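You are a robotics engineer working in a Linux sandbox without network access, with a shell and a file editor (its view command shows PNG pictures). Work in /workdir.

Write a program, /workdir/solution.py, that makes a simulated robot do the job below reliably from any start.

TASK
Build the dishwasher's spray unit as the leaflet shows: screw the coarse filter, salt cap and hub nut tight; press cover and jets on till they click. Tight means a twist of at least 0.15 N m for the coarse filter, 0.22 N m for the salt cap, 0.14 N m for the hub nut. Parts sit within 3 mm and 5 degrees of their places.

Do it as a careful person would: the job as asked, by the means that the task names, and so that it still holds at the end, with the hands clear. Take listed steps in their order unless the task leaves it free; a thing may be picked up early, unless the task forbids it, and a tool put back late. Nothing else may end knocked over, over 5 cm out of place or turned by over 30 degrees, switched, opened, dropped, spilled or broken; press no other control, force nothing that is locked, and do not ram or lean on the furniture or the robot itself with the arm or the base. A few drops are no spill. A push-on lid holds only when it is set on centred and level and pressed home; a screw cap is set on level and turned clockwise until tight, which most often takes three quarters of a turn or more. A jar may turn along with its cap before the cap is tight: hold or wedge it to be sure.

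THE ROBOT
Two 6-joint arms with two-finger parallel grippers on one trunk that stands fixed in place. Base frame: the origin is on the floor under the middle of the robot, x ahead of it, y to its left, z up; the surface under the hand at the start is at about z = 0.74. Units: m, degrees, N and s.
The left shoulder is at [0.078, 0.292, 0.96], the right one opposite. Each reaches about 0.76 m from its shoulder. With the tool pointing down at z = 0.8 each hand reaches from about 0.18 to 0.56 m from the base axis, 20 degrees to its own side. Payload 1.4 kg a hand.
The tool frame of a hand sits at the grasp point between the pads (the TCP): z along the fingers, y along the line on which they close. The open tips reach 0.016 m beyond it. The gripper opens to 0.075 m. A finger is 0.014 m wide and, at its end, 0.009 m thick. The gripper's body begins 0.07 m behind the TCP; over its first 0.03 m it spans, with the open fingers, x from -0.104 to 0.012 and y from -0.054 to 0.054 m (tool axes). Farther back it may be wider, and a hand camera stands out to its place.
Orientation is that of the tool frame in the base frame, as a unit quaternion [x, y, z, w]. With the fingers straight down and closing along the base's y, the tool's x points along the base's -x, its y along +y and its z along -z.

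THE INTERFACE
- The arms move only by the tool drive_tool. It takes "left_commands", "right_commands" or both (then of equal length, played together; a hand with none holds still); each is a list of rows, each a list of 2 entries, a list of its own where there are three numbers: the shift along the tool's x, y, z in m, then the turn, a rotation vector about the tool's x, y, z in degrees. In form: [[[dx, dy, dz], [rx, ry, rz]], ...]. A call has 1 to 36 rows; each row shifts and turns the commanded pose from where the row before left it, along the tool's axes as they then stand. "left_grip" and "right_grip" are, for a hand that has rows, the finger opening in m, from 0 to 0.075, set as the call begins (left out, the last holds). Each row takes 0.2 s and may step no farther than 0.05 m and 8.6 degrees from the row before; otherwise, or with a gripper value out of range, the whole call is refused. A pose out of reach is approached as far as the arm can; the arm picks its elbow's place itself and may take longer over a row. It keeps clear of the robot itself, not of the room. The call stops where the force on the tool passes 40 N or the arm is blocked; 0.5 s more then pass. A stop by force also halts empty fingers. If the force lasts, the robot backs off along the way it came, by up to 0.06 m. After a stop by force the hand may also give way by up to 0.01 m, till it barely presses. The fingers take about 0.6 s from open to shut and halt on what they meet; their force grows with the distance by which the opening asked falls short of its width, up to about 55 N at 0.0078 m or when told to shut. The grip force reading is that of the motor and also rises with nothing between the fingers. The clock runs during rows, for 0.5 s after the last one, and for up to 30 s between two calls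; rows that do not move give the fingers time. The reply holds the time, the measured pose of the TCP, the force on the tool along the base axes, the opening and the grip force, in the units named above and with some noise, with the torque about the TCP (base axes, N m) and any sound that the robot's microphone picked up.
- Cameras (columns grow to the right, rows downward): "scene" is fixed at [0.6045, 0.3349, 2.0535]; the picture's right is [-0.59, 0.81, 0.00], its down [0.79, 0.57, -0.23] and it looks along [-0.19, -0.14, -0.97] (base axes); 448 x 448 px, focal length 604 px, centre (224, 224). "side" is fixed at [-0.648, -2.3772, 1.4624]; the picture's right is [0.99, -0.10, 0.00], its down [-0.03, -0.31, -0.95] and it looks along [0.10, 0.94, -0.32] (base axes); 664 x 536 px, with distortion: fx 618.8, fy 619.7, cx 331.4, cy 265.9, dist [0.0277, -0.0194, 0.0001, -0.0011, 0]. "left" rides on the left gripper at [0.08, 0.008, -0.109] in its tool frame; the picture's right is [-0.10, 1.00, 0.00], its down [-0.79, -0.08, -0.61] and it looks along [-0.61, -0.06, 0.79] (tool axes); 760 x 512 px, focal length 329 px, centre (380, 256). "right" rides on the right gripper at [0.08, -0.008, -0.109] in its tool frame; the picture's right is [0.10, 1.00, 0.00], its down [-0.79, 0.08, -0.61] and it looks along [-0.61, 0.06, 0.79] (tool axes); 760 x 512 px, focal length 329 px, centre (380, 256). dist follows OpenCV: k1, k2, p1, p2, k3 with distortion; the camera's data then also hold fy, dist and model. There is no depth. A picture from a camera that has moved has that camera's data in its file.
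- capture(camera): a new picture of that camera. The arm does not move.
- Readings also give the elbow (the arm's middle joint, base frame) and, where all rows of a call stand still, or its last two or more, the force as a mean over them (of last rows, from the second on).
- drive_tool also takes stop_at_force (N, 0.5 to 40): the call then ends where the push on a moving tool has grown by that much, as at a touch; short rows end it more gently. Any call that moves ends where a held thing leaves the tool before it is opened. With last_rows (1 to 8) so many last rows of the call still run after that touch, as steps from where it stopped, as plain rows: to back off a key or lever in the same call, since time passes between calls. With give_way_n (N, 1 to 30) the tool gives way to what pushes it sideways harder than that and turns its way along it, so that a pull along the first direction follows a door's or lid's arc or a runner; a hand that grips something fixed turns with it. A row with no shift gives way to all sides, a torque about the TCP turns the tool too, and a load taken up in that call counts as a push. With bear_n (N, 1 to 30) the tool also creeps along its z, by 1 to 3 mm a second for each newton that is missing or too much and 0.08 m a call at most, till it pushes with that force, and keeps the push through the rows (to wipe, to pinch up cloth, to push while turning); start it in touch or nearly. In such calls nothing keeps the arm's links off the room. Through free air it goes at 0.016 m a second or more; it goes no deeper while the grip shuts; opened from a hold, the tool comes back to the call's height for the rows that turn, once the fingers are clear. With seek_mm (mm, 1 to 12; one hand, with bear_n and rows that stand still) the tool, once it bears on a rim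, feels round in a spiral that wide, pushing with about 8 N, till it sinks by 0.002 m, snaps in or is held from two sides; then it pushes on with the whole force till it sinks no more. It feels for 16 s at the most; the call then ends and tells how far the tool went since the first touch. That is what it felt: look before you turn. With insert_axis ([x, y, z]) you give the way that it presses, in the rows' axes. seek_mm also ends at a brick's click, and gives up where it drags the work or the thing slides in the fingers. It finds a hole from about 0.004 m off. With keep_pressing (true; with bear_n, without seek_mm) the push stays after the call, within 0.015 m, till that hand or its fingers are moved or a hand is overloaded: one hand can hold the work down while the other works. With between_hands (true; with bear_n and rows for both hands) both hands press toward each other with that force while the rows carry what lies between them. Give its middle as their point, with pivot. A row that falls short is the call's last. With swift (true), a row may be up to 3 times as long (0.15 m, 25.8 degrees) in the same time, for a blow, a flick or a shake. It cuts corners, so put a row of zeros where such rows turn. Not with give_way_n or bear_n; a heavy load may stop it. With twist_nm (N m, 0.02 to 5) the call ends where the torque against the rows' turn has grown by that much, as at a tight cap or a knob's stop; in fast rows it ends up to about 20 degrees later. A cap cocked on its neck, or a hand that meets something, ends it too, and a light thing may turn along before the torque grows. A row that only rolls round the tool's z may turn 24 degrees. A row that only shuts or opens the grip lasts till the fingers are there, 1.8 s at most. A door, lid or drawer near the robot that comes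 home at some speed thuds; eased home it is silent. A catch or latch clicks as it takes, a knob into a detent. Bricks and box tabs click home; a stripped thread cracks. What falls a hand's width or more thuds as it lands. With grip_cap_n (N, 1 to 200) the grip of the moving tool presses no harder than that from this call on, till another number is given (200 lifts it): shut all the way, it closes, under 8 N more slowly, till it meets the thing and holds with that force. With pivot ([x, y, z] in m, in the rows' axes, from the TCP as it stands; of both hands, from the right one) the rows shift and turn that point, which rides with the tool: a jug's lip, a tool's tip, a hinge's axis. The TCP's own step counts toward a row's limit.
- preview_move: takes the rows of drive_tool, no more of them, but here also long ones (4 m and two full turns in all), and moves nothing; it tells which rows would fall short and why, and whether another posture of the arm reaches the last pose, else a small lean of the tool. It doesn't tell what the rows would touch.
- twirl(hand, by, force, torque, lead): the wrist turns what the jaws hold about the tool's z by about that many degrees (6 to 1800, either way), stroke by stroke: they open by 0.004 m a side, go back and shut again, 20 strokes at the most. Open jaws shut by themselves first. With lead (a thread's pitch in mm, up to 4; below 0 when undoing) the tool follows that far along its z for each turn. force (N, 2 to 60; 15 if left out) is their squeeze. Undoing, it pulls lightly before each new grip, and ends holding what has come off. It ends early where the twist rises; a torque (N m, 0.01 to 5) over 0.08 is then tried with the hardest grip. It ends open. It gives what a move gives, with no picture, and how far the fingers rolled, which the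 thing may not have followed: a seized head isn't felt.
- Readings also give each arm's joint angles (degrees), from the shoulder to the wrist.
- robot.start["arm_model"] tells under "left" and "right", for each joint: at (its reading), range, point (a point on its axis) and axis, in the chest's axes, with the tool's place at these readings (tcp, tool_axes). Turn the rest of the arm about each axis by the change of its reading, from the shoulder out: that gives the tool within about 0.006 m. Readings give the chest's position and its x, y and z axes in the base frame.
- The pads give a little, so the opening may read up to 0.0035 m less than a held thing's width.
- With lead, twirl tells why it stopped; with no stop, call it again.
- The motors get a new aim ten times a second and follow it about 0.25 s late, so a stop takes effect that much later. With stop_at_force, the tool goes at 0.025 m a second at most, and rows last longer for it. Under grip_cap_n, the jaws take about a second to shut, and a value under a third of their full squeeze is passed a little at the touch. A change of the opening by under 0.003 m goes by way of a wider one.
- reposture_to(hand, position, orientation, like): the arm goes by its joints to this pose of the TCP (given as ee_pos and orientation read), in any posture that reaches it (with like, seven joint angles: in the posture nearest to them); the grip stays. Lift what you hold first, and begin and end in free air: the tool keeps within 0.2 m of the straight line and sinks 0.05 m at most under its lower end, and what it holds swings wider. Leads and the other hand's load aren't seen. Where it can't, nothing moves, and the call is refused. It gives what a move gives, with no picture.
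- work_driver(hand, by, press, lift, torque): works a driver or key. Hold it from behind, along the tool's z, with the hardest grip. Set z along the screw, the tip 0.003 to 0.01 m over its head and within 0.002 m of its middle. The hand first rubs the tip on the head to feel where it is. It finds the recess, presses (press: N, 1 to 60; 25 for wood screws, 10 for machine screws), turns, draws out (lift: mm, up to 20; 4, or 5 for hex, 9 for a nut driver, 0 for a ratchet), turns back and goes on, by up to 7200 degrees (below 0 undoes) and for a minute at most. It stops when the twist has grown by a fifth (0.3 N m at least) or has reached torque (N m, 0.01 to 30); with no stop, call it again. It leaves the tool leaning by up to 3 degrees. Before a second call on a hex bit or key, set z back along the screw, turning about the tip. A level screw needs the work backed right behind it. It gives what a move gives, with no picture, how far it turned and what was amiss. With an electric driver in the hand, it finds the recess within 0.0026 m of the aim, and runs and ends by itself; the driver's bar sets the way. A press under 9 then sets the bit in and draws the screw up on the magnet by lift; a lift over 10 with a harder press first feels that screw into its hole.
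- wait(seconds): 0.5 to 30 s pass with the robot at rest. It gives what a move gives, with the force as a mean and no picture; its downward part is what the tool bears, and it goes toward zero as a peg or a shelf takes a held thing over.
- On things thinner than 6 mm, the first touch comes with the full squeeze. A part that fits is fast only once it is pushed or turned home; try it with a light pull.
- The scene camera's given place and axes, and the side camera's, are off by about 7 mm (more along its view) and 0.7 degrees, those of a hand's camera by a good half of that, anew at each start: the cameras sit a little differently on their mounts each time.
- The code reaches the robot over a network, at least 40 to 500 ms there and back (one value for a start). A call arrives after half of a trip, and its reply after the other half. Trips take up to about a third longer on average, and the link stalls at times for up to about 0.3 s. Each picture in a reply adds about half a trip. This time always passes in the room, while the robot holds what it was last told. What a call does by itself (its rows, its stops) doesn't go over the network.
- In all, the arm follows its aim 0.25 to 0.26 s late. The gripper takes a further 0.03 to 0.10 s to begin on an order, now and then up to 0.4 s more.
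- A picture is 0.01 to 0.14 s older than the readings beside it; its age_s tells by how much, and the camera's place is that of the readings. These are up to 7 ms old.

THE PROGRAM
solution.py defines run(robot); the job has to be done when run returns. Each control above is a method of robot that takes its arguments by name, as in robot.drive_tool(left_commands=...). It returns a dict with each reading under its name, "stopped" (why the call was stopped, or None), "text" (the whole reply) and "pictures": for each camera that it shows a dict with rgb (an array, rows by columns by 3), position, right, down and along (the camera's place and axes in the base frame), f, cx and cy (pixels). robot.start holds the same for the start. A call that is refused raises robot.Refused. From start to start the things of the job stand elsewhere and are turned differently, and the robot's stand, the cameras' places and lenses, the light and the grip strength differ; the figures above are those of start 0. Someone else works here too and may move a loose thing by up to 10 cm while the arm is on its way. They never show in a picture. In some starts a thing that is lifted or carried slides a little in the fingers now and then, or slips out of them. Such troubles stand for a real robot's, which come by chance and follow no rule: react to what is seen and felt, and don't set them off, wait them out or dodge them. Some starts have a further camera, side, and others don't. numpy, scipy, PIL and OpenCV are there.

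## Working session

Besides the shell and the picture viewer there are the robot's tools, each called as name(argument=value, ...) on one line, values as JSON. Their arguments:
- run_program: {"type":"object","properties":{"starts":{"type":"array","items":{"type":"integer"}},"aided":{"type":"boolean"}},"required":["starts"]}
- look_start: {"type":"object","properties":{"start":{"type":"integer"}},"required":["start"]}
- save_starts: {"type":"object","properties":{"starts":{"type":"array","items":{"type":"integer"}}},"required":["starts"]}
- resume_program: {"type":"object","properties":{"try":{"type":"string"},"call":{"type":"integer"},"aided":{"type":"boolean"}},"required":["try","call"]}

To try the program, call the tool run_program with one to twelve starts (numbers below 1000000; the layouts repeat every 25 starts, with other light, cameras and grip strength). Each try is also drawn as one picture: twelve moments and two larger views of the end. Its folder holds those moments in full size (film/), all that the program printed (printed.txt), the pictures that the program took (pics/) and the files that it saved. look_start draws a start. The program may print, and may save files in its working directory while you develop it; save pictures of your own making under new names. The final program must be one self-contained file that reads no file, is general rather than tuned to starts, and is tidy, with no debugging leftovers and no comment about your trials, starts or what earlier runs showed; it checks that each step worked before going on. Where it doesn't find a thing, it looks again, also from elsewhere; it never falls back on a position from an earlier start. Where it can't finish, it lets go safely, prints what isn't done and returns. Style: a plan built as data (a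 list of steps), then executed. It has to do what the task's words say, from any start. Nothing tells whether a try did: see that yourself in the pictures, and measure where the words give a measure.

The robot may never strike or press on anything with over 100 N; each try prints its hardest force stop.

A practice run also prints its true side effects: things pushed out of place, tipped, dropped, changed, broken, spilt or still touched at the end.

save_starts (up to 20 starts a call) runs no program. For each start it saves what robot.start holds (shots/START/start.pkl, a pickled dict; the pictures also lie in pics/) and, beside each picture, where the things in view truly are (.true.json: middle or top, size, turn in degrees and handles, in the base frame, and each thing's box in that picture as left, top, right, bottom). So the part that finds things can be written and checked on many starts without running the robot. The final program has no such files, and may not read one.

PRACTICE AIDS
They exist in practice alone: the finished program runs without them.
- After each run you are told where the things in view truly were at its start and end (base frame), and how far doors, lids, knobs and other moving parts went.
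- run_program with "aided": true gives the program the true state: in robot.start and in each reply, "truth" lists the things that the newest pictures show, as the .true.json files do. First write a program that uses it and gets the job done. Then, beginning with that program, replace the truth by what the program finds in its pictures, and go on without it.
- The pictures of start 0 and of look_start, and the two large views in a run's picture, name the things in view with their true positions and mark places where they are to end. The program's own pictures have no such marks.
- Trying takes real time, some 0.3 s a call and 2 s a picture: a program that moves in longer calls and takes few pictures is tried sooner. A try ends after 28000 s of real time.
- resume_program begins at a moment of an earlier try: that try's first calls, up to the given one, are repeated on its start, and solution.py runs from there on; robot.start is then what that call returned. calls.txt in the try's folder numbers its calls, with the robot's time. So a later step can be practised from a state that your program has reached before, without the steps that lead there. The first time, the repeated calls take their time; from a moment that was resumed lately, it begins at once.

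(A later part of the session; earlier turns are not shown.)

```bash
cd /workdir; cat src/job.py src/skills.py
```

```text
# ---------------------------------------------------------------- looking

class Workplace:
    """The two arms, what they know of themselves and of the bench, and their moves through free air."""

    def __init__(self, robot):
        self.robot, self.arms = robot, [Arm(robot, hand) for hand in ("left", "right")]
        self.calibration = Calibration(self.arms)
        self.scene = Scene(inverse(self.calibration.tub))
        self.cells = np.stack(np.meshgrid(*(np.arange(a + 0.05, b - 0.02, 0.015) for a, b in zip(*AREA)), 0.008), -1).reshape(-1, 3)
        self.views, self.busy = {}, self.arms[0]

    def other(self, arm):
        return self.arms[arm.side > 0]

    def obstacles(self, arm):
        return self.scene.things() + [(HAND, self.other(arm).tool)]

    def load(self, arm):
        """The spheres of what the hand holds, in the tool's frame."""
        if arm.part is None:
            return np.zeros((0, 4))
        return np.c_[apply(inverse(arm.hold), arm.part.kind.spheres[:, :3]), arm.part.kind.spheres[:, 3]]

    def travel(self, arm, goal, width=OPEN):
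        """Brings a hand to a pose in free air. The other one makes room, unless it holds something."""
        if self.other(arm).part is None:
            self.park(self.other(arm))
        arm.parked, self.busy = False, arm
        self.fly(arm, goal, width)

    def park(self, arm, outward=20):
        if not arm.parked:
            goals = inverse(self.calibration.tub) @ pose([(0.24, arm.side * y, 1.03) for y in (0.365, 0.33, 0.295, 0.26)], attitude(arm.side * outward, 0))
            self.fly(arm, goals[np.argmax(np.minimum(gaps(goals, hand_spheres(OPEN), self.scene.fixed).min(1), 0.015))], OPEN)
            arm.parked = True

    def fly(self, arm, goal, width):
        spheres = np.vstack([hand_spheres(arm.width if arm.part else width), self.load(arm)])
        path = route(arm, goal, spheres, self.obstacles(arm), 0.03 if arm.part else 0.04)
        if arm.follow(path, None if arm.part else width):
            raise Failure(f"the {arm.hand} hand was stopped on its way: {arm.reply['stopped']}")
        arm.settle(goal, 0.003, 2)

    def picture(self, arm, shot, joints=None):
        return Picture(shot, arm.true(arm.joints if joints is None else joints) @ arm.mount(), arm.mount(), arm.width)

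    def look(self, arm):
        """Takes a picture and learns from the fingers and the tub in it how the arm truly stands."""
        shot, calibration = arm.capture(), self.calibration
        if arm.width > OPEN - 0.003:
            picture = Picture(shot, arm.mount(), arm.mount(), arm.width)
            if calibration.seen(arm, False):
                fit = picture.fit(fingers_shape(arm.width), pose(), spread(2, 0.3), reach=4, masked=False)
            else:
                fit = find_fingers(picture, arm.width, np.arange(-0.012, 0.013, 0.002))
            if fit.good(0.7):
                calibration.add(arm, picture.camera, fit, False)
                if calibration.seen(arm, False) == 1:
                    calibration.solve()
        picture, known = self.picture(arm, shot), calibration.seen(arm, True)
        others = self.scene.things()[3:] + ([(arm.part.kind.shape, arm.tool @ inverse(arm.hold))] if arm.part else [])
        doubt = spread(12, 3) if known < 3 else spread(4, 0.8)
        fit = picture.fit(TUB, pose(), doubt, others, reach=(45, 25, 20, 10)[min(known, 3)])
        fit = picture.fit(TUB, pose(), doubt, others, reach=4, guess=fit.pose)
        if not known and not fit.good(0.86, 150):
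            fit = find_tub(picture)
        note("look", arm.hand, "tub %.2f %d" % (fit.share, fit.count), mm(fit.pose))
        if fit.good(0.84, 70):
            calibration.add(arm, picture.camera, fit, True)
            calibration.solve()
            self.scene.fixed[3] = TRUNK, inverse(calibration.tub)
        return shot

    def facing(self, arm, target, distance, yaws, part=None):
        """A free pose in reach from which the hand's camera looks down on a point, and on a part there, if there is one."""
        rotations = attitude(*(g.ravel() for g in np.meshgrid(yaws, (0, 10, 20, 30, 40))))
        tools = pose(target - distance * rotations[:, :, 2], rotations)
        costs = strain(arm, tools) - 10 * unit((tools @ arm.mount())[:, :3, 3] - target)[:, 2]
        costs += NEVER * (gaps(tools, hand_spheres(OPEN), self.scene.things()).min(1) < 0.025)
        for k in np.flatnonzero(costs < NEVER / 2) if part else ():
            costs[k] += 30 * screened(tools[k] @ arm.mount(), part.kind, part.pose, self.scene.things(part))
        return tools[np.argmin(costs)] if costs.min() < NEVER / 2 else None

    def calibrate(self):
        """Finds the tub, and has each hand look at it from several sides."""
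        for arm in self.arms:
            if arm.tool[2, 3] < 0.25:
                arm.go(shifted(arm.tool, (0.26 - arm.tool[2, 3]) * Z), 0.03)
            self.look(arm)
        for y in 0, -0.2, 0.2, -0.1, 0.1:
            if not any(self.calibration.seen(arm, True) for arm in self.arms):
                arm = self.arms[y <= 0]
                view = self.facing(arm, np.array([0, y, 0.06]), 0.22, range(0, 360, 15))
                if view is not None:
                    self.travel(arm, view)
                    self.look(arm)
        shots, target = [], np.array([0, -0.02, 0.08])
        for arm in self.arms:
            for k, (yaw, distance) in enumerate(((-60, 0.15), (60, 0.15), (0, 0.11), (-30, 0.18), (30, 0.18), (0, 0.2))):
                goal = self.facing(arm, target, distance, [yaw + angle_about(Z, X, target - apply(arm.stand, arm.chain.points[0]))])
                if goal is not None and (k < 3 or self.calibration.seen(arm, True) < 3):
                    self.travel(arm, goal)
                    shots.append((arm, self.look(arm), arm.joints))
            if self.calibration.seen(arm, True) < 2:
                raise Failure(f"the {arm.hand} hand's camera does not find the tub")
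        return [self.picture(*shot) for shot in shots]

    def look_afresh(self):
        """Forgets where the loose parts are and finds them again."""
        parts = [part for part in self.scene.parts if part.loose]
        for part in parts:
            part.pose = None
        self.survey(parts)

    def survey(self, wanted, pictures=()):
        """Looks over the bench, each time where most is still unseen, till the wanted parts are all found."""
        solid = self.scene.fixed[:1] + self.scene.fixed[3:]
        for arm in self.arms:
            if arm not in self.views:
                self.views[arm] = viewpoints(arm, self.cells, self.scene.fixed)
        unseen, used = np.ones(len(self.cells)), {arm: np.zeros(len(self.views[arm][0]), bool) for arm in self.arms}
        for picture in pictures:
            self.scene.update(picture)
            unseen[in_view(picture.camera, self.cells, solid)] *= 0.2
        for _ in range(24):
            if all(part.pose is not None for part in wanted):
                return
            gains = {arm: (self.views[arm][1] @ unseen) * ~used[arm] * (0.6 if arm.parked else 1) for arm in self.arms}
            arm = max(self.arms, key=lambda arm: gains[arm].max())
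            best = np.argmax(gains[arm])
            used[arm][best] = True
            unseen[self.views[arm][1][best]] *= 0.1
            self.travel(arm, self.views[arm][0][best])
            self.scene.update(self.picture(arm, self.look(arm)))
            note("survey", arm.hand, [part.kind.name for part in wanted if part.pose is None])


# ---------------------------------------------------------------- choosing how to carry a part

@dataclass
class Carry:
    """One arm takes a part from where it lies (turned as in source) to a target, holding it so."""
    cost: float
    arm: Arm
    grip: Grip
    hold: np.ndarray
    bite: np.ndarray = None   # how the fingers first meet the part
    swing: float = 0          # by how much the hand can turn it at the target
    source: np.ndarray = None
    target: np.ndarray = None


NO_CARRY = Carry(NEVER, None, None, None)


def holds(arms, grips, tilts, swings=(0,), stiffness=0.0):
    """All ways to hold a part, the plainest first."""
    found = [Carry(max(abs(tilt) / 5, stiffness * tilt ** 2) + grip.risk + (swings[0] - swing) / 40,
                   arm, grip, hold_for(grip, yaw, tilt), hold_for(grip, yaw, tilt, grip.roll), swing)
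             for grip in grips for tilt in tilts for yaw in grip.yaws or (0,) for swing in swings for arm in arms]
    return sorted(found, key=lambda carry: carry.cost)


def taking(carry, part, things):
    """The carry with the best way to pick the part up from among the other things."""
    sources = part.pose[None] if carry.grip.yaws else part.pose @ YAWS
    costs = pick_costs(carry.arm, part.kind, sources, carry.grip, carry.bite, things + [(part.kind.shape, part.pose)])
    for tool in part.shunned:
        costs += 8 * (np.linalg.norm(difference(sources @ carry.bite, tool) * np.repeat((20, 3), 3), axis=1) < 1)
    return replace(carry, cost=carry.cost + costs.min(), source=sources[costs.argmin()])


def leaving(carry, targets, rise, things):
    """The carry with the best of these places to bring the part down on."""
    costs = place_costs(carry.arm, targets, carry.grip, carry.hold, rise, things, carry.swing)
    return replace(carry, cost=carry.cost + costs.min(), target=targets[costs.argmin()])


def cheapest(carries, complete, count=1, most=NEVER):
    """The cheapest possible ones of some carries, given in the order of their own cost, once each is completed."""
    found = []
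    for carry in carries:
        if carry.cost > (found[count - 1].cost if len(found) >= count else most):
            break
        found = sorted(found + [done for done in [complete(carry)] if done.cost < most], key=lambda done: done.cost)
    return found[:count]


def ease_of(arms, part, things):
    """The cost of the best way to pick a part up at all."""
    return (cheapest(holds(arms, part.kind.fetch_grips, TILTS), lambda carry: taking(carry, part, things)) or [NO_CARRY])[0].cost


def fetches_of(arms, part, things):
    """The best ways to pick a part up with each hand at each tilt, since a tilted hand reaches farther."""
    groups = [holds([arm], part.kind.fetch_grips, (tilt,)) for arm in arms for tilt in TILTS]
    found = [cheapest(group, lambda carry: taking(carry, part, things), 3 if part.kind.period else 1, 90) for group in groups]
    return sorted(sum(found, []), key=lambda carry: carry.cost)


def relay(part, fetches, mounts, things, later):
    """The best of the fetches, with a free place on the bench from which one of the mounts can take the part among the later things."""
    nearest = BENCH_EDGE + min(part.kind.radius, 0.03) + 0.012
    spots = pose(np.stack(np.meshgrid(np.arange(nearest, 0.26, 0.02), np.arange(-0.36, 0.37, 0.02), 0), -1).reshape(-1, 3))
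    places = spots[:, None] @ YAWS[::2 if part.kind.radius > 0.05 else 3]

    def clearance(places):
        turns = np.swapaxes(places, 0, 1)[:None if part.kind.radius > 0.05 else 1]
        return np.transpose([gaps(alike, part.kind.spheres, things, -1).min(1) for alike in turns])
    room = clearance(places)
    places, room = places[room.max(1) > 0.007], room[room.max(1) > 0.007]
    if not len(places):
        return NO_CARRY
    roofed = clearance(shifted(places, 0.07 * Z)) < 0.004
    crowding = 5 * (1 - room / 0.04) + 1500 * np.maximum(0.012 - room, 0) + 12 * roofed + NEVER * (room < 0.007)
    best = NO_CARRY
    varied = {(mount.arm, round(heading(mount.hold)) % 360, mount.hold[2, 2] > -0.9): mount for mount in reversed(mounts)}
    mounts = [(mount, strain(mount.arm, places @ mount.hold)) for mount in sorted(varied.values(), key=lambda mount: mount.cost)]
    for fetch, (mount, strains) in product(fetches, mounts):
        def total(leave, take, crowding):
            leave, take = (costs.reshape(len(crowding), -1) for costs in (leave, take))
            return fetch.cost + mount.cost + crowding + leave + (take if mount.grip.yaws else take.min(1, keepdims=True))
        if fetch.cost + mount.cost > best.cost - 2:
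            continue
        bounds = total(strain(fetch.arm, places @ fetch.hold), strains, crowding).min(1)
        for rows in np.array_split(np.argsort(bounds), len(bounds) // 8 + 1):
            if bounds[rows[0]] > best.cost - 4:
                break
            near = places[rows].reshape(-1, 4, 4)
            costs = total(place_costs(fetch.arm, near, fetch.grip, fetch.hold, 0.04, things),
                          pick_costs(mount.arm, part.kind, near, mount.grip, mount.hold, later), crowding[rows])
            if costs.min() < best.cost:
                best = replace(fetch, cost=costs.min(), target=near[costs.argmin()])
    return best


def choose(arms, part, mounts, things, fresh):
    """How to bring a part to one of the mounts, or else to a place from where that is easier. Also whether it is the former."""
    if not mounts:
        raise Failure("no hand can reach its place")
    direct = (cheapest(mounts, lambda carry: taking(carry, part, things)) or [NO_CARRY])[0]
    if direct.cost < mounts[0].cost + 8:
        return direct, True
    fetches = fetches_of(arms, part, things)
    fetch = relay(part, fetches, mounts, things, things)
    if fresh and fetches and fetches[0].cost > 6 and min(direct.cost, fetch.cost) > mounts[0].cost + fetches[0].cost + 14:
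        nearer = relay(part, fetches, holds(arms, part.kind.grips[:1], (0,)), things, things)
        fetch = nearer if nearer.cost + 10 < fetch.cost else fetch
    if min(direct.cost, fetch.cost) >= NEVER:
        raise Failure("no hand can bring it to its place")
    return (direct, True) if direct.cost < fetch.cost + 4 else (fetch, False)


def trailing(path, part):
    """Where a part stands after a cup has drawn it along these points."""
    return pose((path[-1] - (CUP_BORE - part.kind.radius) * unit(path[-1] - path[-2])) * (1, 1, 0))


def rakings(arms, cup, part, things, later):
    """The ways to set a cup over a part and draw it out to where a hand can take it. Their targets are the cup's whole path."""
    play = CUP_BORE - part.kind.radius
    rim = np.c_[cup.kind.shape.edges[::3, :3] + SKIM * Z, np.zeros(len(cup.kind.shape.edges[::3]))]
    body = np.vstack([rim, (0, 0, 0.004, part.kind.radius)])
    ways = turned(YAWS[:, :3, :3], X)

    def room(points):
        clear = gaps(pose(points.reshape(-1, 3)), body, things, -1).min(1)
        return np.minimum(clear, points.reshape(-1, 3)[:, 0] - BENCH_EDGE - 0.012).reshape(points.shape[:-1])

    grid = np.stack(np.meshgrid(*[np.arange(-0.026, 0.0261, 0.001)] * 2, 0), -1).reshape(-1, 3)
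    drops, starts = part.pose[:3, 3] + np.array([unit(grid) * np.minimum(np.linalg.norm(grid, axis=1), play - 0.0015)[:, None], grid])
    first = np.minimum(np.minimum(room(drops), room(starts)), 0.006) - 0.03 * np.linalg.norm(grid, axis=1)
    drops, starts, first = (values[np.argsort(-first)[:600:3]] for values in (drops, starts, first))
    bends = starts[:, None, None] + ways[::5, None] * np.arange(0.015, 0.26, 0.015)[:, None]
    least = np.minimum(np.minimum.accumulate(np.array([room(points) for points in bends]), 2), first[:, None, None])
    way, length = np.nonzero(least.max(0) > 0.001)
    start = least.argmax(0)[way, length]
    ends = bends[start, way, length][:, None, None] + ways[::5, None] * np.array([[0.025], [0.05]])
    then = np.minimum(np.minimum.accumulate(room(ends), 2), least[start, way, length][:, None, None])
    bend, ends = np.nonzero(then > 0.001)[0], ends[then > 0.001]
    paths = np.stack([drops[start][bend], starts[start][bend], bends[start, way, length][bend], ends], 1)
    costs = 20 * np.linalg.norm(np.diff(paths, axis=1), axis=2).sum(1) - 600 * then[then > 0.001] - 100 * room(ends)
    tried = []
    for path in paths[np.argsort(costs)]:
        end = trailing(path, part)
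        if len(tried) < 90 and all(np.linalg.norm(end[:3, 3] - other) > 0.015 for other in tried):
            tried.append(end[:3, 3])
            if cheapest(holds(arms, part.kind.grips, (0, -7, 14, -14, 21, 34)), lambda carry: taking(carry, Part(part.kind, end), later), most=10):
                stops = np.array([*path, path[0] + 0.11 * Z, path[0] + 0.05 * Z, *np.linspace(path[1], path[2], 4)[1:3]]) + SKIM * Z
                places = pose(stops, YAWS[::2, None, :3, :3])

                def along(carry):
                    costs = cost_of(carry.arm, places @ carry.hold, carry.grip.opening, things)
                    return replace(carry, cost=carry.cost + costs.min(), target=places[costs.argmin(), :4])
                found = cheapest(holds(arms, cup.kind.grips, TILTS), along, 8, most=20)
                if found:
                    return found
    return []


# ---------------------------------------------------------------- gripping and setting down

SQUEEZE = 35   # N


class Hands(Workplace):
    """Gripping, carrying and setting down."""

    def hover(self, part, carry):
        """Brings the hand to just before a part, as wide open as there is room for."""
        tool = part.pose @ carry.bite @ pose(-HOVER * Z)
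        roomy = gaps(tool[None], hand_spheres(OPEN), self.scene.things()).min() > 0.008
        self.travel(carry.arm, tool, OPEN if roomy else carry.grip.opening)

    def locate(self, part, carry):
        """Looks at a loose part and its neighbours from near by, and leaves the hand before it."""
        arm, view, before = carry.arm, None, part.pose
        if screened(part.pose @ carry.bite @ pose(-HOVER * Z) @ arm.mount(), part.kind, part.pose, self.scene.things(part)) > 0.25:
            view = self.facing(arm, part.pose[:3, 3], 0.13, range(0, 360, 15), part)
        self.hover(part, carry) if view is None else self.travel(arm, view)
        picture = self.picture(arm, self.look(arm))
        part.pose = self.scene.recognise(picture, part, before, 0.25)[0]
        if part.pose is None or np.linalg.norm(part.pose[:3, 3] - before[:3, 3]) > 0.008:
            self.scene.update(picture)
            raise Failure("it is not where it was")
        note("located", part.kind.name, mm(part.pose, before))
        snap("at", picture, [(part.kind.shape, part.pose)], 1, (130, 30, 630, 380))
        if view is not None:
            self.hover(part, carry)

    def close_on(self, part, at, carry):
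        """Goes down along the fingers and grips a part that stands there."""
        arm, grip, goal = carry.arm, carry.grip, at @ carry.bite
        above = (part.kind.face - grip.height + 0.006) / -goal[2, 2]
        for back, pace, force, tolerance in (0.05, 0.012, 20, 0.0015), (above, 0.012, 15, 0.001), (0, 0.005, 10, 0.0006):
            if not arm.approach(goal @ pose(-back * Z), pace, force, tolerance, grip.opening) and back < 0.05:
                note("blocked", back, mm(arm.tool, goal), mm(arm.tool), arm.force)
                raise Failure("the fingers met something beside it")
        note("down", mm(arm.tool, goal))
        arm.grip = grip
        arm.call([STILL], 0, grip_cap_n=SQUEEZE)
        note("shut", arm.width, arm.reply[arm.hand + "_gripper_force"], mm(arm.tool, goal))
        if not arm.gripping:
            arm.call([STILL], grip.opening)
            raise Failure("the fingers did not close on it")
        off = apply(inverse(arm.tool), apply(at, (*grip.xy, grip.height)))[1]
        arm.part, arm.hold = part, carry.hold @ inverse(goal) @ arm.tool @ pose(off * Y)

    def pick(self, part, carry):
        arm, part.pose = carry.arm, carry.source
        note("=====", part.kind.name, "%.1f" % carry.cost, arm.hand, carry.grip, "tilt %.0f" % np.degrees(np.arccos(-carry.hold[2, 2])), carry.swing, mm(carry.source), np.round(carry.target[..., :3, 3] * 1000))
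        part.shunned += (part.pose @ carry.bite,)
        self.locate(part, carry)
        self.close_on(part, part.pose, carry)
        part.pose, part.loose = None, False
        shift = sidestep(arm, hand_spheres(arm.width), self.load(arm), self.scene.things())
        if shift.any():
            arm.go(shifted(arm.tool, shift + 0.003 * Z), 0.006, stop_at_force=12)
        arm.go(shifted(arm.tool, 0.03 * Z), 0.008)
        note("lifted", arm.width, shift, said(arm.reply))
        self.check_grip(arm)

    def check_grip(self, arm):
        if not arm.gripping:
            raise Failure("it slipped from the fingers")

    def check_hold(self, arm):
        """Looks where the part sits in the fingers, also if it has slid. Returns the picture."""
        self.check_grip(arm)
        kind, picture = arm.part.kind, self.picture(arm, self.look(arm))
        near, far = (picture.fit(kind.shape, arm.held, reframed(spread(shift, turns), arm.tool[:3, :3]), reach=reach) for shift, turns, reach in (
            ((2, 0.6, 0.8), (0.5, 1, 1 * bool(kind.period)), 10), ((4, 1, 4), (1.5, 5, 3 * bool(kind.period)), 22)))
        fit = far if far.count > 1.15 * near.count + 2 else near
        note("in hand %.2f %d / %.2f %d" % (near.share, near.count, far.share, far.count), *(mm(inverse(arm.tool) @ f.pose, inverse(arm.hold)) for f in (near, far)))
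        if fit.good(0.55):
            arm.hold = inverse(fit.pose) @ arm.tool
        snap("held", picture, [(kind.shape, arm.held)], 1, (130, 30, 630, 380))
        return picture

    def release(self, arm):
        """Opens the fingers and draws them back."""
        arm.relax()
        arm.call([STILL], arm.grip.opening)
        arm.part = None
        arm.go(arm.tool @ pose(-0.02 * Z), 0.008)
        arm.go(shifted(arm.tool, 0.03 * Z), 0.015)

    def lay_aside(self, arm, target):
        part = arm.part
        self.travel(arm, shifted(target, 0.03 * Z) @ arm.hold)
        self.check_hold(arm)
        arm.go(shifted(target, 0.008 * Z) @ arm.hold, stop_at_force=12)
        arm.push(arm.held[2, 3], 6)
        note("aside", said(arm.reply), mm(arm.held, target))
        self.check_grip(arm)
        part.pose, part.loose = pose(arm.held[:3, 3] * (1, 1, 0), turn(Z, heading(arm.held))), True
        self.release(arm)

    def put_down(self, arm):
        """Lays the held part on any free place of the bench."""
        things = self.scene.things()
        for drop in 0, 0.003, 0.008:
            carry = Carry(0, arm, arm.grip, shifted(arm.hold, drop * Z))
            spot = relay(arm.part, [carry], [carry], things, things).target
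            if spot is not None:
                return self.lay_aside(arm, spot)
        raise Failure("there is no free place for it")

    def fetch(self, part, uses):
        """Takes a part in hand for one of the carries that uses() lists, by way of other places on the bench if need be."""
        for moves in range(4):
            carry, direct = choose(self.arms, part, uses(), self.scene.things(part), not moves)
            self.pick(part, carry)
            if direct:
                return carry
            self.lay_aside(carry.arm, carry.target)
        raise Failure("no hand can bring it to its place")

    def rake(self, cup, part, uses):
        """Sets the cup over a part that the fingers cannot get at, draws it out and puts the cup back."""
        carry = self.fetch(cup, uses)
        arm, path = carry.arm, carry.target[:, :3, 3]
        self.travel(arm, shifted(carry.target[0], 0.11 * Z) @ arm.hold)
        self.check_hold(arm)
        points = [path[0] + 0.06 * Z, path[0] + 0.015 * Z, path[0], *np.linspace(path[1], path[2], int(np.linalg.norm(path[2] - path[1]) / 0.03) + 2), path[3]]
        for point in points:
            goal = pose(point, carry.target[0, :3, :3]) @ arm.hold
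            there = arm.approach(goal, 0.005, 10, 0.001)
            note("rake", there, np.round(point * 1000), mm(arm.tool, goal), arm.force)
            self.check_grip(arm)
            if not there:
                raise Failure("the cup is held up")
        part.pose = trailing(path, part)
        arm.go(shifted(arm.tool, -0.004 * unit(path[3] - path[2])))
        arm.go(shifted(arm.tool, 0.03 * Z), 0.006)
        self.put_down(arm)
```

```bash
cd /workdir; cat src/mount.py src/main.py src/devhooks.py
```

```text
# ---------------------------------------------------------------- the plan

@dataclass(frozen=True)
class Step:
    """A part goes on a base, at a point of it. The heights are those of the part's foot in the base's frame."""
    action: str          # lay, press or screw a part; else the name of a method of the job
    part: str = ""
    xy: tuple = (0, 0)
    clear: float = 0.0   # above this nothing is in its way
    entry: float = 0.0   # here it meets the close fit
    seat: float = 0.0    # here it is home
    slack: float = 0.0   # it is surely in the fit when it is no higher than this over its seat
    yaws: tuple = ()
    torque: float = 0.0
    pitch: float = 0.0
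    base: str = "tub"
    needed: bool = True  # False if the job can go on without it

    def __str__(self):
        return f"{self.action.replace('_', ' ')} {self.part or self.base}"


PLAN = [
    Step("look_over", base="the bench"),
    Step("lay", "drain valve", DRAIN, FLOOR, FLOOR, 0.041, 0.006),
    Step("press", "pump cover", DRAIN, 0.063, 0.063, 0.055, 0.006),
    Step("lay", "mesh plate", (0, 0.050), POST_TOP, SHOULDER, DECK, 0.0035, yaws=(-90,)),
    Step("make_room", base="on the bench", needed=False),
    Step("lay", "fine filter", SUMP, 0.079, 0.079, 0.020, 0.012),
    Step("screw", "coarse filter", SUMP, 0.086, 0.086, 0.0455, 0.007, torque=0.15, pitch=0.004),
    Step("lay", "salt seal", NECK, NECK_TOP, NECK_TOP, DECK, 0.012),
    Step("screw", "salt cap", NECK, NECK_TOP, NECK_TOP, 0.080, 0.011, torque=0.22, pitch=0.003),
    Step("lay", "bearing washer", (0, 0), POST_TOP, POST_TOP, SHOULDER, 0.010),
    Step("lay", "spray arm", (0, 0), POST_TOP, POST_TOP, 0.104, 0.008, yaws=(90, -90)),
    Step("screw", "hub nut", (0, 0), POST_TOP, POST_TOP, 0.120, 0.013, torque=0.14, pitch=0.002),
    Step("align", base="spray arm"),
    *(Step("press", jet, (end * peg, 0), PEG_TOP, PEG_TOP, BLADE_TOP, 0.003, base="spray arm")
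      for jet, peg, ends in zip(("orange jet", "white jet"), PEGS, ((1, -1), (-1, 1))) for end in ends),
    Step("align", base="spray arm"),
    Step("check", base="spray arm"),
    Step("align", base="spray arm")]   # putting a jet back turns the spray arm again
MOUNTS = [step for step in PLAN if step.part]


# ---------------------------------------------------------------- mounting

PATIENCE = 8   # mishaps in one step


class Job(Hands):
    """Carries out the steps of the plan."""

    def __init__(self, robot):
        super().__init__(robot)
        self.placed = {}   # the part that sits in each step's fit

    def base(self, step):
        """The shape and pose of what a step's part goes on."""
        if step.base == "tub":
            return TUB, pose()
        earlier = next(other for other in MOUNTS if other.part == step.base)
        return KINDS[step.base].shape, self.placed[earlier].pose if earlier in self.placed else self.seats(earlier)[0]

    def seats(self, step):
        turns = pose(rotation=turn(Z, np.array(step.yaws, float))) if step.yaws else YAWS
        return self.base(step)[1] @ pose((*step.xy, step.seat)) @ turns

    def around(self, step, part):
        """The things that will stand around a part when its step has come."""
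        earlier = [other for other in MOUNTS[:MOUNTS.index(step)] if other.part != step.part and other not in self.placed]
        gone = [other for before in earlier for other in self.scene.named(before.part)]
        return self.scene.things(part, *gone) + [(KINDS[other.part].shape, self.seats(other)[0]) for other in earlier]

    def mounts(self, step, part, seats=None, helper=NO_CARRY):
        """The ways in which a hand can hold a part to mount it, the best first; the helper is what the other hand does meanwhile."""
        seats, things = shifted(self.seats(step) if seats is None else seats, 0.003 * Z), self.around(step, part)
        things += [(HAND, helper.source @ helper.hold)] if helper.arm else []
        swings = (0,) if not step.pitch else (195,) if part.kind.period else (195, 150, 110, 70)
        carries = holds([arm for arm in self.arms if arm is not helper.arm], [grip for grip in part.kind.grips if grip.mounts],
                        (0, 10, 20) if step.pitch else (0, 10, -10, 20, 34, 43), swings, 1 / 55)
        return cheapest(carries, lambda carry: leaving(carry, seats, step.clear - step.seat + 0.012, things), 40)

    def steadying(self, step, arm):
        """The best way for a hand to hold the spray arm at the end opposite a step's peg."""
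        grips = [Grip(width, 0.003, ACROSS, (-np.sign(step.xy[0]) * x, 0), risk=risk, spare=0.018) for x, width, risk in ((0.13, 0.027, 0), (0.105, 0.0315, 2))]
        things = self.scene.things(self.scene.blade) + [(Shape(tubes=[(*self.seats(step)[0, :2, 3], 0, 0.09, 0.19, 0.5)]), pose())]
        return (cheapest(holds([arm], grips, TILTS), lambda carry: taking(carry, self.scene.blade, things)) or [NO_CARRY])[0]

    def pair(self, step, part):
        """The spray arm spins and rocks under a jet unless it is held. Turns it to where one hand can do that, and returns how."""
        now, least, best = heading(self.scene.blade.pose), NEVER, (0, NO_CARRY)
        for change, arm in product((0, 180, 90, -90, 45, -45, 135, -135), self.arms):
            if least > 14 * bool(change):
                self.spin(now + change)
                helper = self.steadying(step, arm)
                cost = 8 * bool(change) + helper.cost + (self.mounts(step, part, helper=helper) or [NO_CARRY])[0].cost
                least, best = (cost, (change, helper)) if cost < least else (least, best)
        self.spin(now)
        note("pair", "%.1f" % least, best[0], best[1].arm and best[1].arm.hand)
        if best[0]:
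            self.turn_blade(now + best[0], 360, 8)
        return best[1]

    def steady(self, step, arm):
        """Takes hold of the spray arm for a jet."""
        for _ in range(3):
            carry, before = self.steadying(step, arm), heading(self.scene.blade.pose)
            if carry.arm:
                self.hover(self.scene.blade, carry)
                seen = self.refit(self.picture(arm, self.look(arm)), step, self.obstacles(arm))
                if seen is not None and abs(wrap(heading(self.scene.blade.pose) - before)) < 6:
                    return self.close_on(self.scene.blade, seen, carry)
        raise Failure("the spray arm cannot be held")

    def spin(self, degrees):
        """Notes that the spray arm, with the jets on it, now points that way."""
        change = pose(rotation=turn(Z, degrees - heading(self.scene.blade.pose)))
        for step, part in self.placed.items():
            if "spray arm" in (step.part, step.base):
                part.pose = change @ part.pose

    def look_over(self, _):
        self.survey(self.scene.parts, self.calibrate())

    def make_room(self, _):
        """Moves each part now that would be hard to take by the time of its step."""
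        cup = self.scene.named(CUP)[0]
        self.survey([part for part in self.scene.parts if part.loose])
        for step in {step.part: step for step in MOUNTS if step not in self.placed}.values():
            for part in (part for part in self.scene.named(step.part) if part.pose is not None):
                later = self.around(step, part)
                then = ease_of(self.arms, part, later)
                now = ease_of(self.arms, part, self.scene.things(part)) if then > 12 else then

                def uses():
                    return rakings(self.arms, cup, part, self.scene.things(part, cup), self.around(step, part))
                if now > 22 and part.kind.radius < 0.02 and cup.pose is not None and uses():
                    self.rake(cup, part, uses)
                elif now < then - 4:
                    fetch = relay(part, fetches_of(self.arms, part, self.scene.things(part)), self.mounts(step, part), self.scene.things(part), later)
                    if fetch.arm:
                        self.pick(part, fetch)
                        self.lay_aside(fetch.arm, fetch.target)

    def refit(self, picture, step, others):
        """The pose of a step's base as this picture shows it, or None. Keeps track of the spray arm, which spins freely."""
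        shape, at = self.base(step)
        doubt, others = spread(1, (0.3, 0.3, 0.2 if shape is TUB else 2)), [thing for thing in others if thing[0] is not shape]
        fit = picture.fit(shape, at, doubt, others, reach=4)
        if shape is not TUB and not fit.good(0.75, 26):
            starts = at @ pose(rotation=turn(Z, np.arange(-90, 90, 1.5)))
            start = max(starts, key=lambda at: picture.sweep(shape, at, 3, others)[0] * min(len(picture.edges(shape, at, others)[0]), 80))
            fit = picture.fit(shape, start, doubt, others, reach=4)
        note("base %.2f %d" % (fit.share, fit.count), mm(fit.pose, at))
        if not fit.good(0.7, 40) and not fit.good(0.8, 26):
            return at if shape is TUB else None
        if shape is not TUB:
            self.spin(heading(fit.pose))
        return fit.pose

    def present(self, arm, step, spot, helper):
        """Brings the held part to just over a spot of its base, by what the camera shows of both. Returns its seat."""
        for _ in range(3):
            over = shifted(self.base(step)[1] @ spot, (step.clear - step.seat + 0.012) * Z)
            self.travel(arm, over @ arm.hold)
            if helper and not helper.part:
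                self.steady(step, helper)
            picture = self.check_hold(arm)
            base = self.refit(picture, step, self.obstacles(arm) + [(arm.part.kind.shape, arm.held)])
            if base is not None and np.linalg.norm((base @ spot - arm.held)[:2, 3]) < 0.012:
                break
        else:
            raise Failure("its place is not to be seen")
        snap("over", picture, [(arm.part.kind.shape, arm.held), (self.base(step)[0], base)], 1, (130, 30, 630, 380))
        seat = base @ spot
        for height, tolerance in (step.clear, 0.002), (step.entry, 0.0004):
            arm.approach(shifted(seat, (height - step.seat + 0.0025) * Z) @ arm.hold, 0.005, 8, tolerance)
        note("presented", mm(arm.held, seat))
        return seat

    def feel(self, arm, goal):
        """Bears lightly toward a pose a little way down, and circles till the hand sinks to it. Returns whether it has."""
        arm.go(goal, 0.003)
        for radius in 0.001, 0.0015, 0.002, 0.003, None:
            short = arm.tool[2, 3] - goal[2, 3]
            note("felt", radius, mm(arm.tool, goal), arm.force)
            if short < 0.0025 or not radius:
                return short < 0.0025
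            circle = turned(turn(Z, np.arange(0, 721, 45.0)), radius * X)
            arm.follow(arm.aim(shifted(goal, np.vstack([circle, 0 * X]) + short * Z)))

    def lower(self, arm, step, seat):
        """Lowers the held part into its fit. Returns whether it went in."""
        def gap():
            return arm.held[2, 3] - seat[2, 3]
        depth = step.entry - step.seat
        if depth > step.slack + 0.005 and not self.feel(arm, shifted(seat, (depth - 0.006) * Z) @ arm.hold):
            return False
        for force in 8, 12, 12, 12:
            before = gap()
            arm.push(max(before, 0), force)
            note("lowered", force, said(arm.reply), mm(arm.held, seat), arm.force)
            self.check_grip(arm)
            if gap() < (0.002 if step.action == "lay" else step.slack) or before - gap() < 0.001 and gap() < step.slack:
                return True
            if before - gap() < 0.001 and not self.feel(arm, shifted(seat, (gap() - 0.006) * Z) @ arm.hold):
                break
        return gap() < step.slack

    def press(self, arm):
        """Presses the held part on till it clicks."""
        for force in 15, 20, 25, 30:
            if not clicked(arm.sounds):
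                arm.push(0.004, force)
                note("pressed", force, said(arm.reply), arm.force)
        return clicked(arm.sounds)

    def stroke(self, arm, degrees, pace, bear=0.0, **options):
        """Turns the held part clockwise, with the command that much lower. Returns how far, and whether it was stopped."""
        before, angles = heading(arm.tool), np.linspace(0, degrees, int(abs(degrees) / pace) + 2)[1:]
        tools = pose(arm.held[:3, 3], turn(Z, -angles)) @ pose(-arm.held[:3, 3]) @ arm.tool
        stopped = arm.follow(arm.aim(shifted(tools, -np.minimum(0.002 * np.arange(1, len(angles) + 1), bear)[:, None] * Z)), **options)
        self.check_grip(arm)
        return (before - heading(arm.tool) + 20) % 360 - 20, bool(stopped)

    def regrip(self, arm, degrees, foot):
        """Lets go of a part on its thread and takes it again with the hand turned back."""
        arm.relax()
        held, lift = pose(foot, turn(Z, heading(arm.held))), 0.016 * bool(arm.part.kind.period) * Z
        arm.call([STILL], arm.grip.opening)
        ways = shifted(held, lift) @ pose(rotation=turn(Z, degrees * eased(degrees, 8)[:, 0])) @ arm.hold
        arm.go(shifted(held, lift) @ arm.hold, 0.008)
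        arm.follow(arm.aim(ways))
        if lift.any():
            arm.settle(ways[-1], 0.001, 4)
            arm.go(shifted(ways[-1], -lift), 0.005, stop_at_force=8)
        arm.settle(shifted(ways[-1], -lift), 0.001, 4)
        arm.call([STILL], 0)
        self.check_grip(arm)

    def screw(self, arm, step, seat, swing):
        """Runs the held part down its thread in long strokes, and goes on in small steps till the twist is well over the one asked."""
        period, rise = arm.part.kind.period, np.clip(arm.held[2, 3] - seat[2, 3], 0, step.slack)
        done, total, snug, twists = 0.0, 0.0, False, []
        arm.call([STILL], 0, grip_cap_n=200)
        for _ in range(150):
            if done > swing - 12:
                self.regrip(arm, period or done, seat[:3, 3] + max(0.001, rise - step.pitch * total / 360) * Z)
                done -= period or done
                note("regripped", arm.width, mm(arm.held, seat))
            if snug:
                went = self.stroke(arm, 2, 1.1)[0]
                twists.append(arm.twist)
                snug = len(twists) < 4 or max(twists[-2:]) > 0.13
            else:
                went, snug = self.stroke(arm, swing - done, 6, 0.005, twist_nm=0.12)
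                snug, twists = snug or arm.twist > 0.2, []
            done, total = done + went, total + went
            note("turned %.0f" % total, snug, mm(arm.held, seat)[:3], arm.force, arm.reply[arm.hand + "_moment"], arm.sounds)
            if len(twists) > 1 and min(twists[-2:]) > step.torque + 0.17:
                return
            if total > 360 * (step.slack / step.pitch + 1):
                break
        raise Failure("it does not get tight")

    def sighted(self, picture, step, part):
        """Where a picture shows a part that was put in its fit, or None."""
        seat = inverse(self.base(step)[1]) @ part.pose
        base = self.refit(picture, step, self.obstacles(self.busy))
        if base is None:
            return None
        doubt = spread((2, 2, 4 if step.pitch else 2), (1, 1, 3 * bool(part.kind.period)))
        fit = picture.fit(part.kind.shape, base @ seat, doubt, self.scene.things(part), reach=12 if step.pitch else 6)
        note("mounted %.2f %d" % (fit.share, fit.count), mm(fit.pose, base @ seat))
        snap("done", picture, [(part.kind.shape, fit.pose), (self.base(step)[0], base)], 1, (130, 30, 630, 380))
        return self.base(step)[1] @ inverse(base) @ fit.pose if fit.good(0.45) else None

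    def inspect(self, step):
        """Whether a step's part sits home, and where it is. If it shows from none of four sides, it is taken for lost."""
        part, last, all_round = self.placed[step], None, range(0, 360, 15)
        for arm, yaws, distance in (self.busy, (), 0), (self.busy, all_round, 0.13), (self.busy, range(-60, 61, 15), 0.1), (self.other(self.busy), all_round, 0.13):
            if yaws:
                view = self.facing(arm, part.pose[:3, 3], distance, yaws, part)
                if view is None:
                    continue
                self.travel(arm, view)
            found = self.sighted(self.picture(arm, self.look(arm)), step, part)
            if found is not None and found[2, 3] < part.pose[2, 3] + 0.004:
                return True, found
            last = last if found is None else found
        if last is None:
            part.pose, part.loose = None, True
            del self.placed[step]
            raise Failure("it has not stayed in its place")
        return False, last

    def take(self, step):
        """Fetches a part for a step. Returns the carry, and the hand that is to help, if any."""
        parts = [part for part in self.scene.named(step.part) if part.loose]
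        self.survey(parts)
        parts = [part for part in parts if part.pose is not None]
        if not parts:
            raise Missing("it is nowhere to be seen")
        part = min(parts, key=lambda part: np.linalg.norm(part.pose[:3, 3] - self.seats(step)[0, :3, 3]))
        helper = NO_CARRY if step.base == "tub" else self.pair(step, part)
        return self.fetch(part, lambda: self.mounts(step, part, helper=helper)), helper.arm

    def retake(self, step, found):
        """Grips a part again that was found partly in its fit. Returns the carry."""
        part = self.placed[step]
        seat, xy = part.pose, (part.pose if step.pitch else found)[:2, 3]
        carries = self.mounts(step, part, pose(seat[None, :3, 3], turn(Z, heading(found))) if part.kind.period else None)
        if not carries:
            raise Failure("no hand can take it again")
        part.pose = pose((*xy, found[2, 3]), carries[0].target[:3, :3])
        try:
            self.hover(part, carries[0])
            self.close_on(part, part.pose, carries[0])
        finally:
            part.pose = seat
        return carries[0]

    def insert(self, step, carry, helper=None):
        """Lowers the held part into its fit, and presses it home if it is to click. Returns its seat."""
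        arm, spot = carry.arm, inverse(self.base(step)[1]) @ shifted(carry.target, -0.003 * Z)
        for _ in range(4):
            depth = self.base(step)[1][2, 3] + step.clear - arm.held[2, 3]
            if depth > -0.01 and np.linalg.norm((self.base(step)[1] @ spot - arm.held)[:2, 3]) < 0.015:
                arm.go(shifted(arm.tool, (depth + 0.016) * Z), 0.005)
            seat = self.present(arm, step, spot, helper)
            arm.sounds.clear()
            if self.lower(arm, step, seat) and (step.action != "press" or self.press(arm)):
                self.placed[step], arm.part.pose = arm.part, pose(apply(self.base(step)[1], (*step.xy, step.seat)), turn(Z, heading(seat)))
                return seat
        raise Failure("it does not go home")

    def mount(self, step):
        """Puts a step's part in its place, or goes on with one that is partly there."""
        if step not in self.placed:
            carry, helper = self.take(step)
            seat = self.insert(step, carry, helper)
        else:
            home, found = self.inspect(step)
            if home and not step.pitch:
                return
            carry, seat = self.retake(step, found), self.placed[step].pose
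            if not step.pitch:
                self.placed.pop(step).pose = None
                self.insert(step, carry)
        try:
            if step.pitch:
                self.screw(carry.arm, step, seat, carry.swing)
        finally:
            if step.pitch:
                self.placed[step].pose[:3, :3] = turn(Z, heading(carry.arm.held))
            for arm in carry.arm, self.other(carry.arm):
                if arm.part:
                    self.release(arm)
        self.busy = carry.arm
        if not self.inspect(step)[0]:
            raise Failure("it does not sit home")

    def turn_blade(self, goal, period, tolerance):
        """Turns the spray arm on its post, by its hub, till it points that way."""
        blade = self.scene.blade
        for _ in range(8):
            before, things = heading(blade.pose), self.scene.things(blade)
            swing = np.clip(wrap(before - goal, period), -95, 95)
            carries = cheapest(holds(self.arms, blade.kind.grips[:1], (0, 10, 20), (swing,)), lambda carry: leaving(carry, blade.pose[None], 0.05, things))
            if not carries:
                break
            arm = carries[0].arm
            self.hover(blade, carries[0])
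            if self.refit(self.picture(arm, self.look(arm)), PLAN[-1], self.scene.things()) is None:
                continue
            error = wrap(heading(blade.pose) - goal, period)
            note("align", error)
            if abs(error) < tolerance:
                return
            if abs(wrap(heading(blade.pose) - before)) < 10:
                swing += wrap(heading(blade.pose) - before)
                self.close_on(blade, blade.pose, carries[0])
                self.stroke(arm, swing, 3)
                arm.settle(pose(blade.pose[:3, 3], turn(Z, heading(blade.pose) - swing)) @ arm.hold, 0.0005, 4)
                self.spin(heading(arm.held))
                self.release(arm)
        raise Failure("the spray arm cannot be turned")

    def align(self, _):
        self.turn_blade(90, 180, 1.5)

    def check(self, step):
        """Looks again at all that was put on a base, and puts back what has come off since."""
        for earlier in reversed(MOUNTS):
            if earlier.base == step.base:
                self.mount(earlier)

    def recover(self, arm):
        """Frees a hand after a mishap."""
        arm.relax()
        part = arm.part
        if part in self.placed.values():
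            self.release(arm)
        elif part and arm.gripping:
            arm.go(shifted(arm.tool, 0.06 * Z), 0.008, stop_at_force=15)
            self.put_down(arm)
        elif part:
            part.pose, part.loose, arm.part = None, True, None
        if arm.tool[2, 3] < 0.15:
            arm.go(arm.tool @ pose(-0.04 * Z), 0.01, stop_at_force=15)

    def do(self, step):
        """Carries out a step, and tries again after a mishap."""
        patience = PATIENCE
        while patience > 0:
            try:
                for arm in self.arms if patience < PATIENCE else ():
                    self.recover(arm)
                if patience == PATIENCE - 3:
                    self.look_afresh()
                return self.mount(step) if step.part else getattr(self, step.action)(step)
            except Exception as mishap:
                note("FAILURE", step, mishap, "" if isinstance(mishap, Failure) else __import__("traceback").format_exc())
                print(f"Mishap at '{step}': {mishap}.")
                patience -= 3 if isinstance(mishap, Missing) else 1
        if step.needed:
            raise Failure(f"Gave up at '{step}'.")

    def withdraw(self):
        """Sets down whatever the hands still hold and takes them clear of the work."""
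        for action, arm in product((self.recover, lambda arm: self.park(arm, -35)), self.arms):
            try:
                action(arm)
            except Exception as mishap:
                print(f"The {arm.hand} hand could not withdraw: {mishap}.")


def clicked(sounds):
    """Whether the last thing heard of a catch was that it took."""
    return [sound for sound in sounds if sound in ("snap", "click", "pop")][-1:] in (["snap"], ["click"])


def run(robot):
    job, open_steps = Job(robot), list(PLAN)
    try:
        while open_steps:
            job.do(open_steps[0])
            del open_steps[0]
        print("The spray unit is built.")
    except Failure as failure:
        print(failure, "Not done:", ", ".join(str(step) for step in open_steps if step.needed))
    job.withdraw()


# ---------------------------------------------------------------- development only
import os, pickle, time
np.set_printoptions(precision=2, suppress=True, linewidth=200)
_dev = {"calls": 0, "out": None, "t": 0}
def note(*a):
    if _dev["out"] is None: _dev["out"] = open("notes.txt", "w")
    _dev["out"].write(f"[{_dev['calls']} {_dev['t']:.0f}s] " + " ".join(map(str, a)) + "\n"); _dev["out"].flush()
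def mm(T, B=None):
    return np.round(difference(T, pose() if B is None else B) * ([1000] * 3 + [57.3] * 3), 1)
class Counting:
    def __init__(self, robot, start): self._r, self.start, self.Refused = robot, start, robot.Refused
    def __getattr__(self, name):
        def call(**k):
            _dev["calls"] += 1
            r = getattr(self._r, name)(**k); _dev["t"] = r.get("time_s", _dev["t"]); _dev["last"] = r
            if r.get("stopped") and "as much as" not in r["stopped"] and "amount asked" not in r["stopped"]: note("STOP", r["stopped"])
            return r
        return call
def checkpoint(w, tag):
    st = dict(start=w.robot.start, calls=_dev["calls"], tag=tag, place=w.calibration.place, parts=[{k: v for k, v in vars(p).items() if k != "kind"} for p in w.scene.parts],
              arms=[dict(errors=a.errors, leaning=a.leaning, mount_offsets=a.mount_offsets, hold=a.hold, parked=a.parked, grip=vars(a.grip) if hasattr(a,"grip") else None) for a in w.arms],
              held=[w.scene.parts.index(a.part) if a.part else None for a in w.arms], sightings=[w.calibration.sightings[a] for a in w.arms])
    st["start"] = {k: ({n: {q: u for q, u in p.items() if q != "rgb"} for n, p in v.items()} if k == "pictures" else v) for k, v in st["start"].items()}
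    pickle.dump(st, open(f"state_{_dev['calls']:04d}.pkl", "wb")); note("checkpoint", tag)
def begin(robot, cls):
    """-> workplace, tag of the checkpoint resumed from (None for a fresh start)"""
    if robot.start["time_s"] < 0.01: return cls(Counting(robot, robot.start)), None
    st = pickle.load(open(open("/workdir/tmp/resume.txt").read().strip(), "rb")); _dev["calls"] = st["calls"]
    w = cls(Counting(robot, st["start"])); w.calibration.place = st["place"]; w.scene.fixed[3] = TRUNK, inverse(w.calibration.tub)
    for p, d in zip(w.scene.parts, st["parts"]): vars(p).update(d)
    for a, d, h, s in zip(w.arms, st["arms"], st["held"], st["sightings"]):
        vars(a).update(d); a.grip = d.get("grip") and Grip(**d["grip"]); a.calibrate(a.errors, w.calibration.tub); a.part = None if h is None else w.scene.parts[h]; w.calibration.sightings[a] = s
    r = w.robot.wait(seconds=0.5)
    for a in w.arms: a.read(r)
    return w, st["tag"]
def snap(name, picture, items, z=2, box=(180, 60, 580, 380)):
    im = cv2.resize(np.clip(picture.rgb[:, :, ::-1], 0, 255).astype('uint8'), None, fx=z, fy=z, interpolation=cv2.INTER_CUBIC)
    for k, (shape, at) in enumerate(items):
        for u in picture.edges(shape, at, [o for o in items if o[1] is not at])[2]: cv2.circle(im, np.int32(((u + .5) * z - .5) * 16), 12, [(0, 255, 0), (255, 0, 255), (0, 255, 255)][k % 3], -1, cv2.LINE_AA, 4)
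    cv2.imwrite(f"v{_dev['calls']:04d}_{name}.jpg", im[box[1] * z:box[3] * z, box[0] * z:box[2] * z], [1, 90])
def said(r):
    return [l[:150] for l in r["text"].splitlines() if not l.startswith(("left", "right", "chest", "time_s", "head pan"))]
_look = Workplace.look
def _logged(self, arm, *a, **k):
    shot = _look(self, arm, *a, **k)
    pickle.dump(dict(shot={n: v for n, v in shot.items() if n != "rgb"}, camera=arm.tool @ arm.mount(), mount=arm.mount(), width=arm.width, tub=self.calibration.tub, hand=arm.hand, errors=[a.errors for a in self.arms], placed=[(MOUNTS.index(s), self.scene.parts.index(p)) for s, p in self.placed.items() if p in self.scene.parts], sum=int(shot["rgb"].sum()),
                     poses=[p.pose for p in self.scene.parts], loose=[p.loose for p in self.scene.parts], held=self.scene.parts.index(arm.part) if arm.part else None, hold=arm.hold), open(f"look_{_dev['calls']:04d}.pkl", "wb"))
    return shot
Workplace.look = _logged
```

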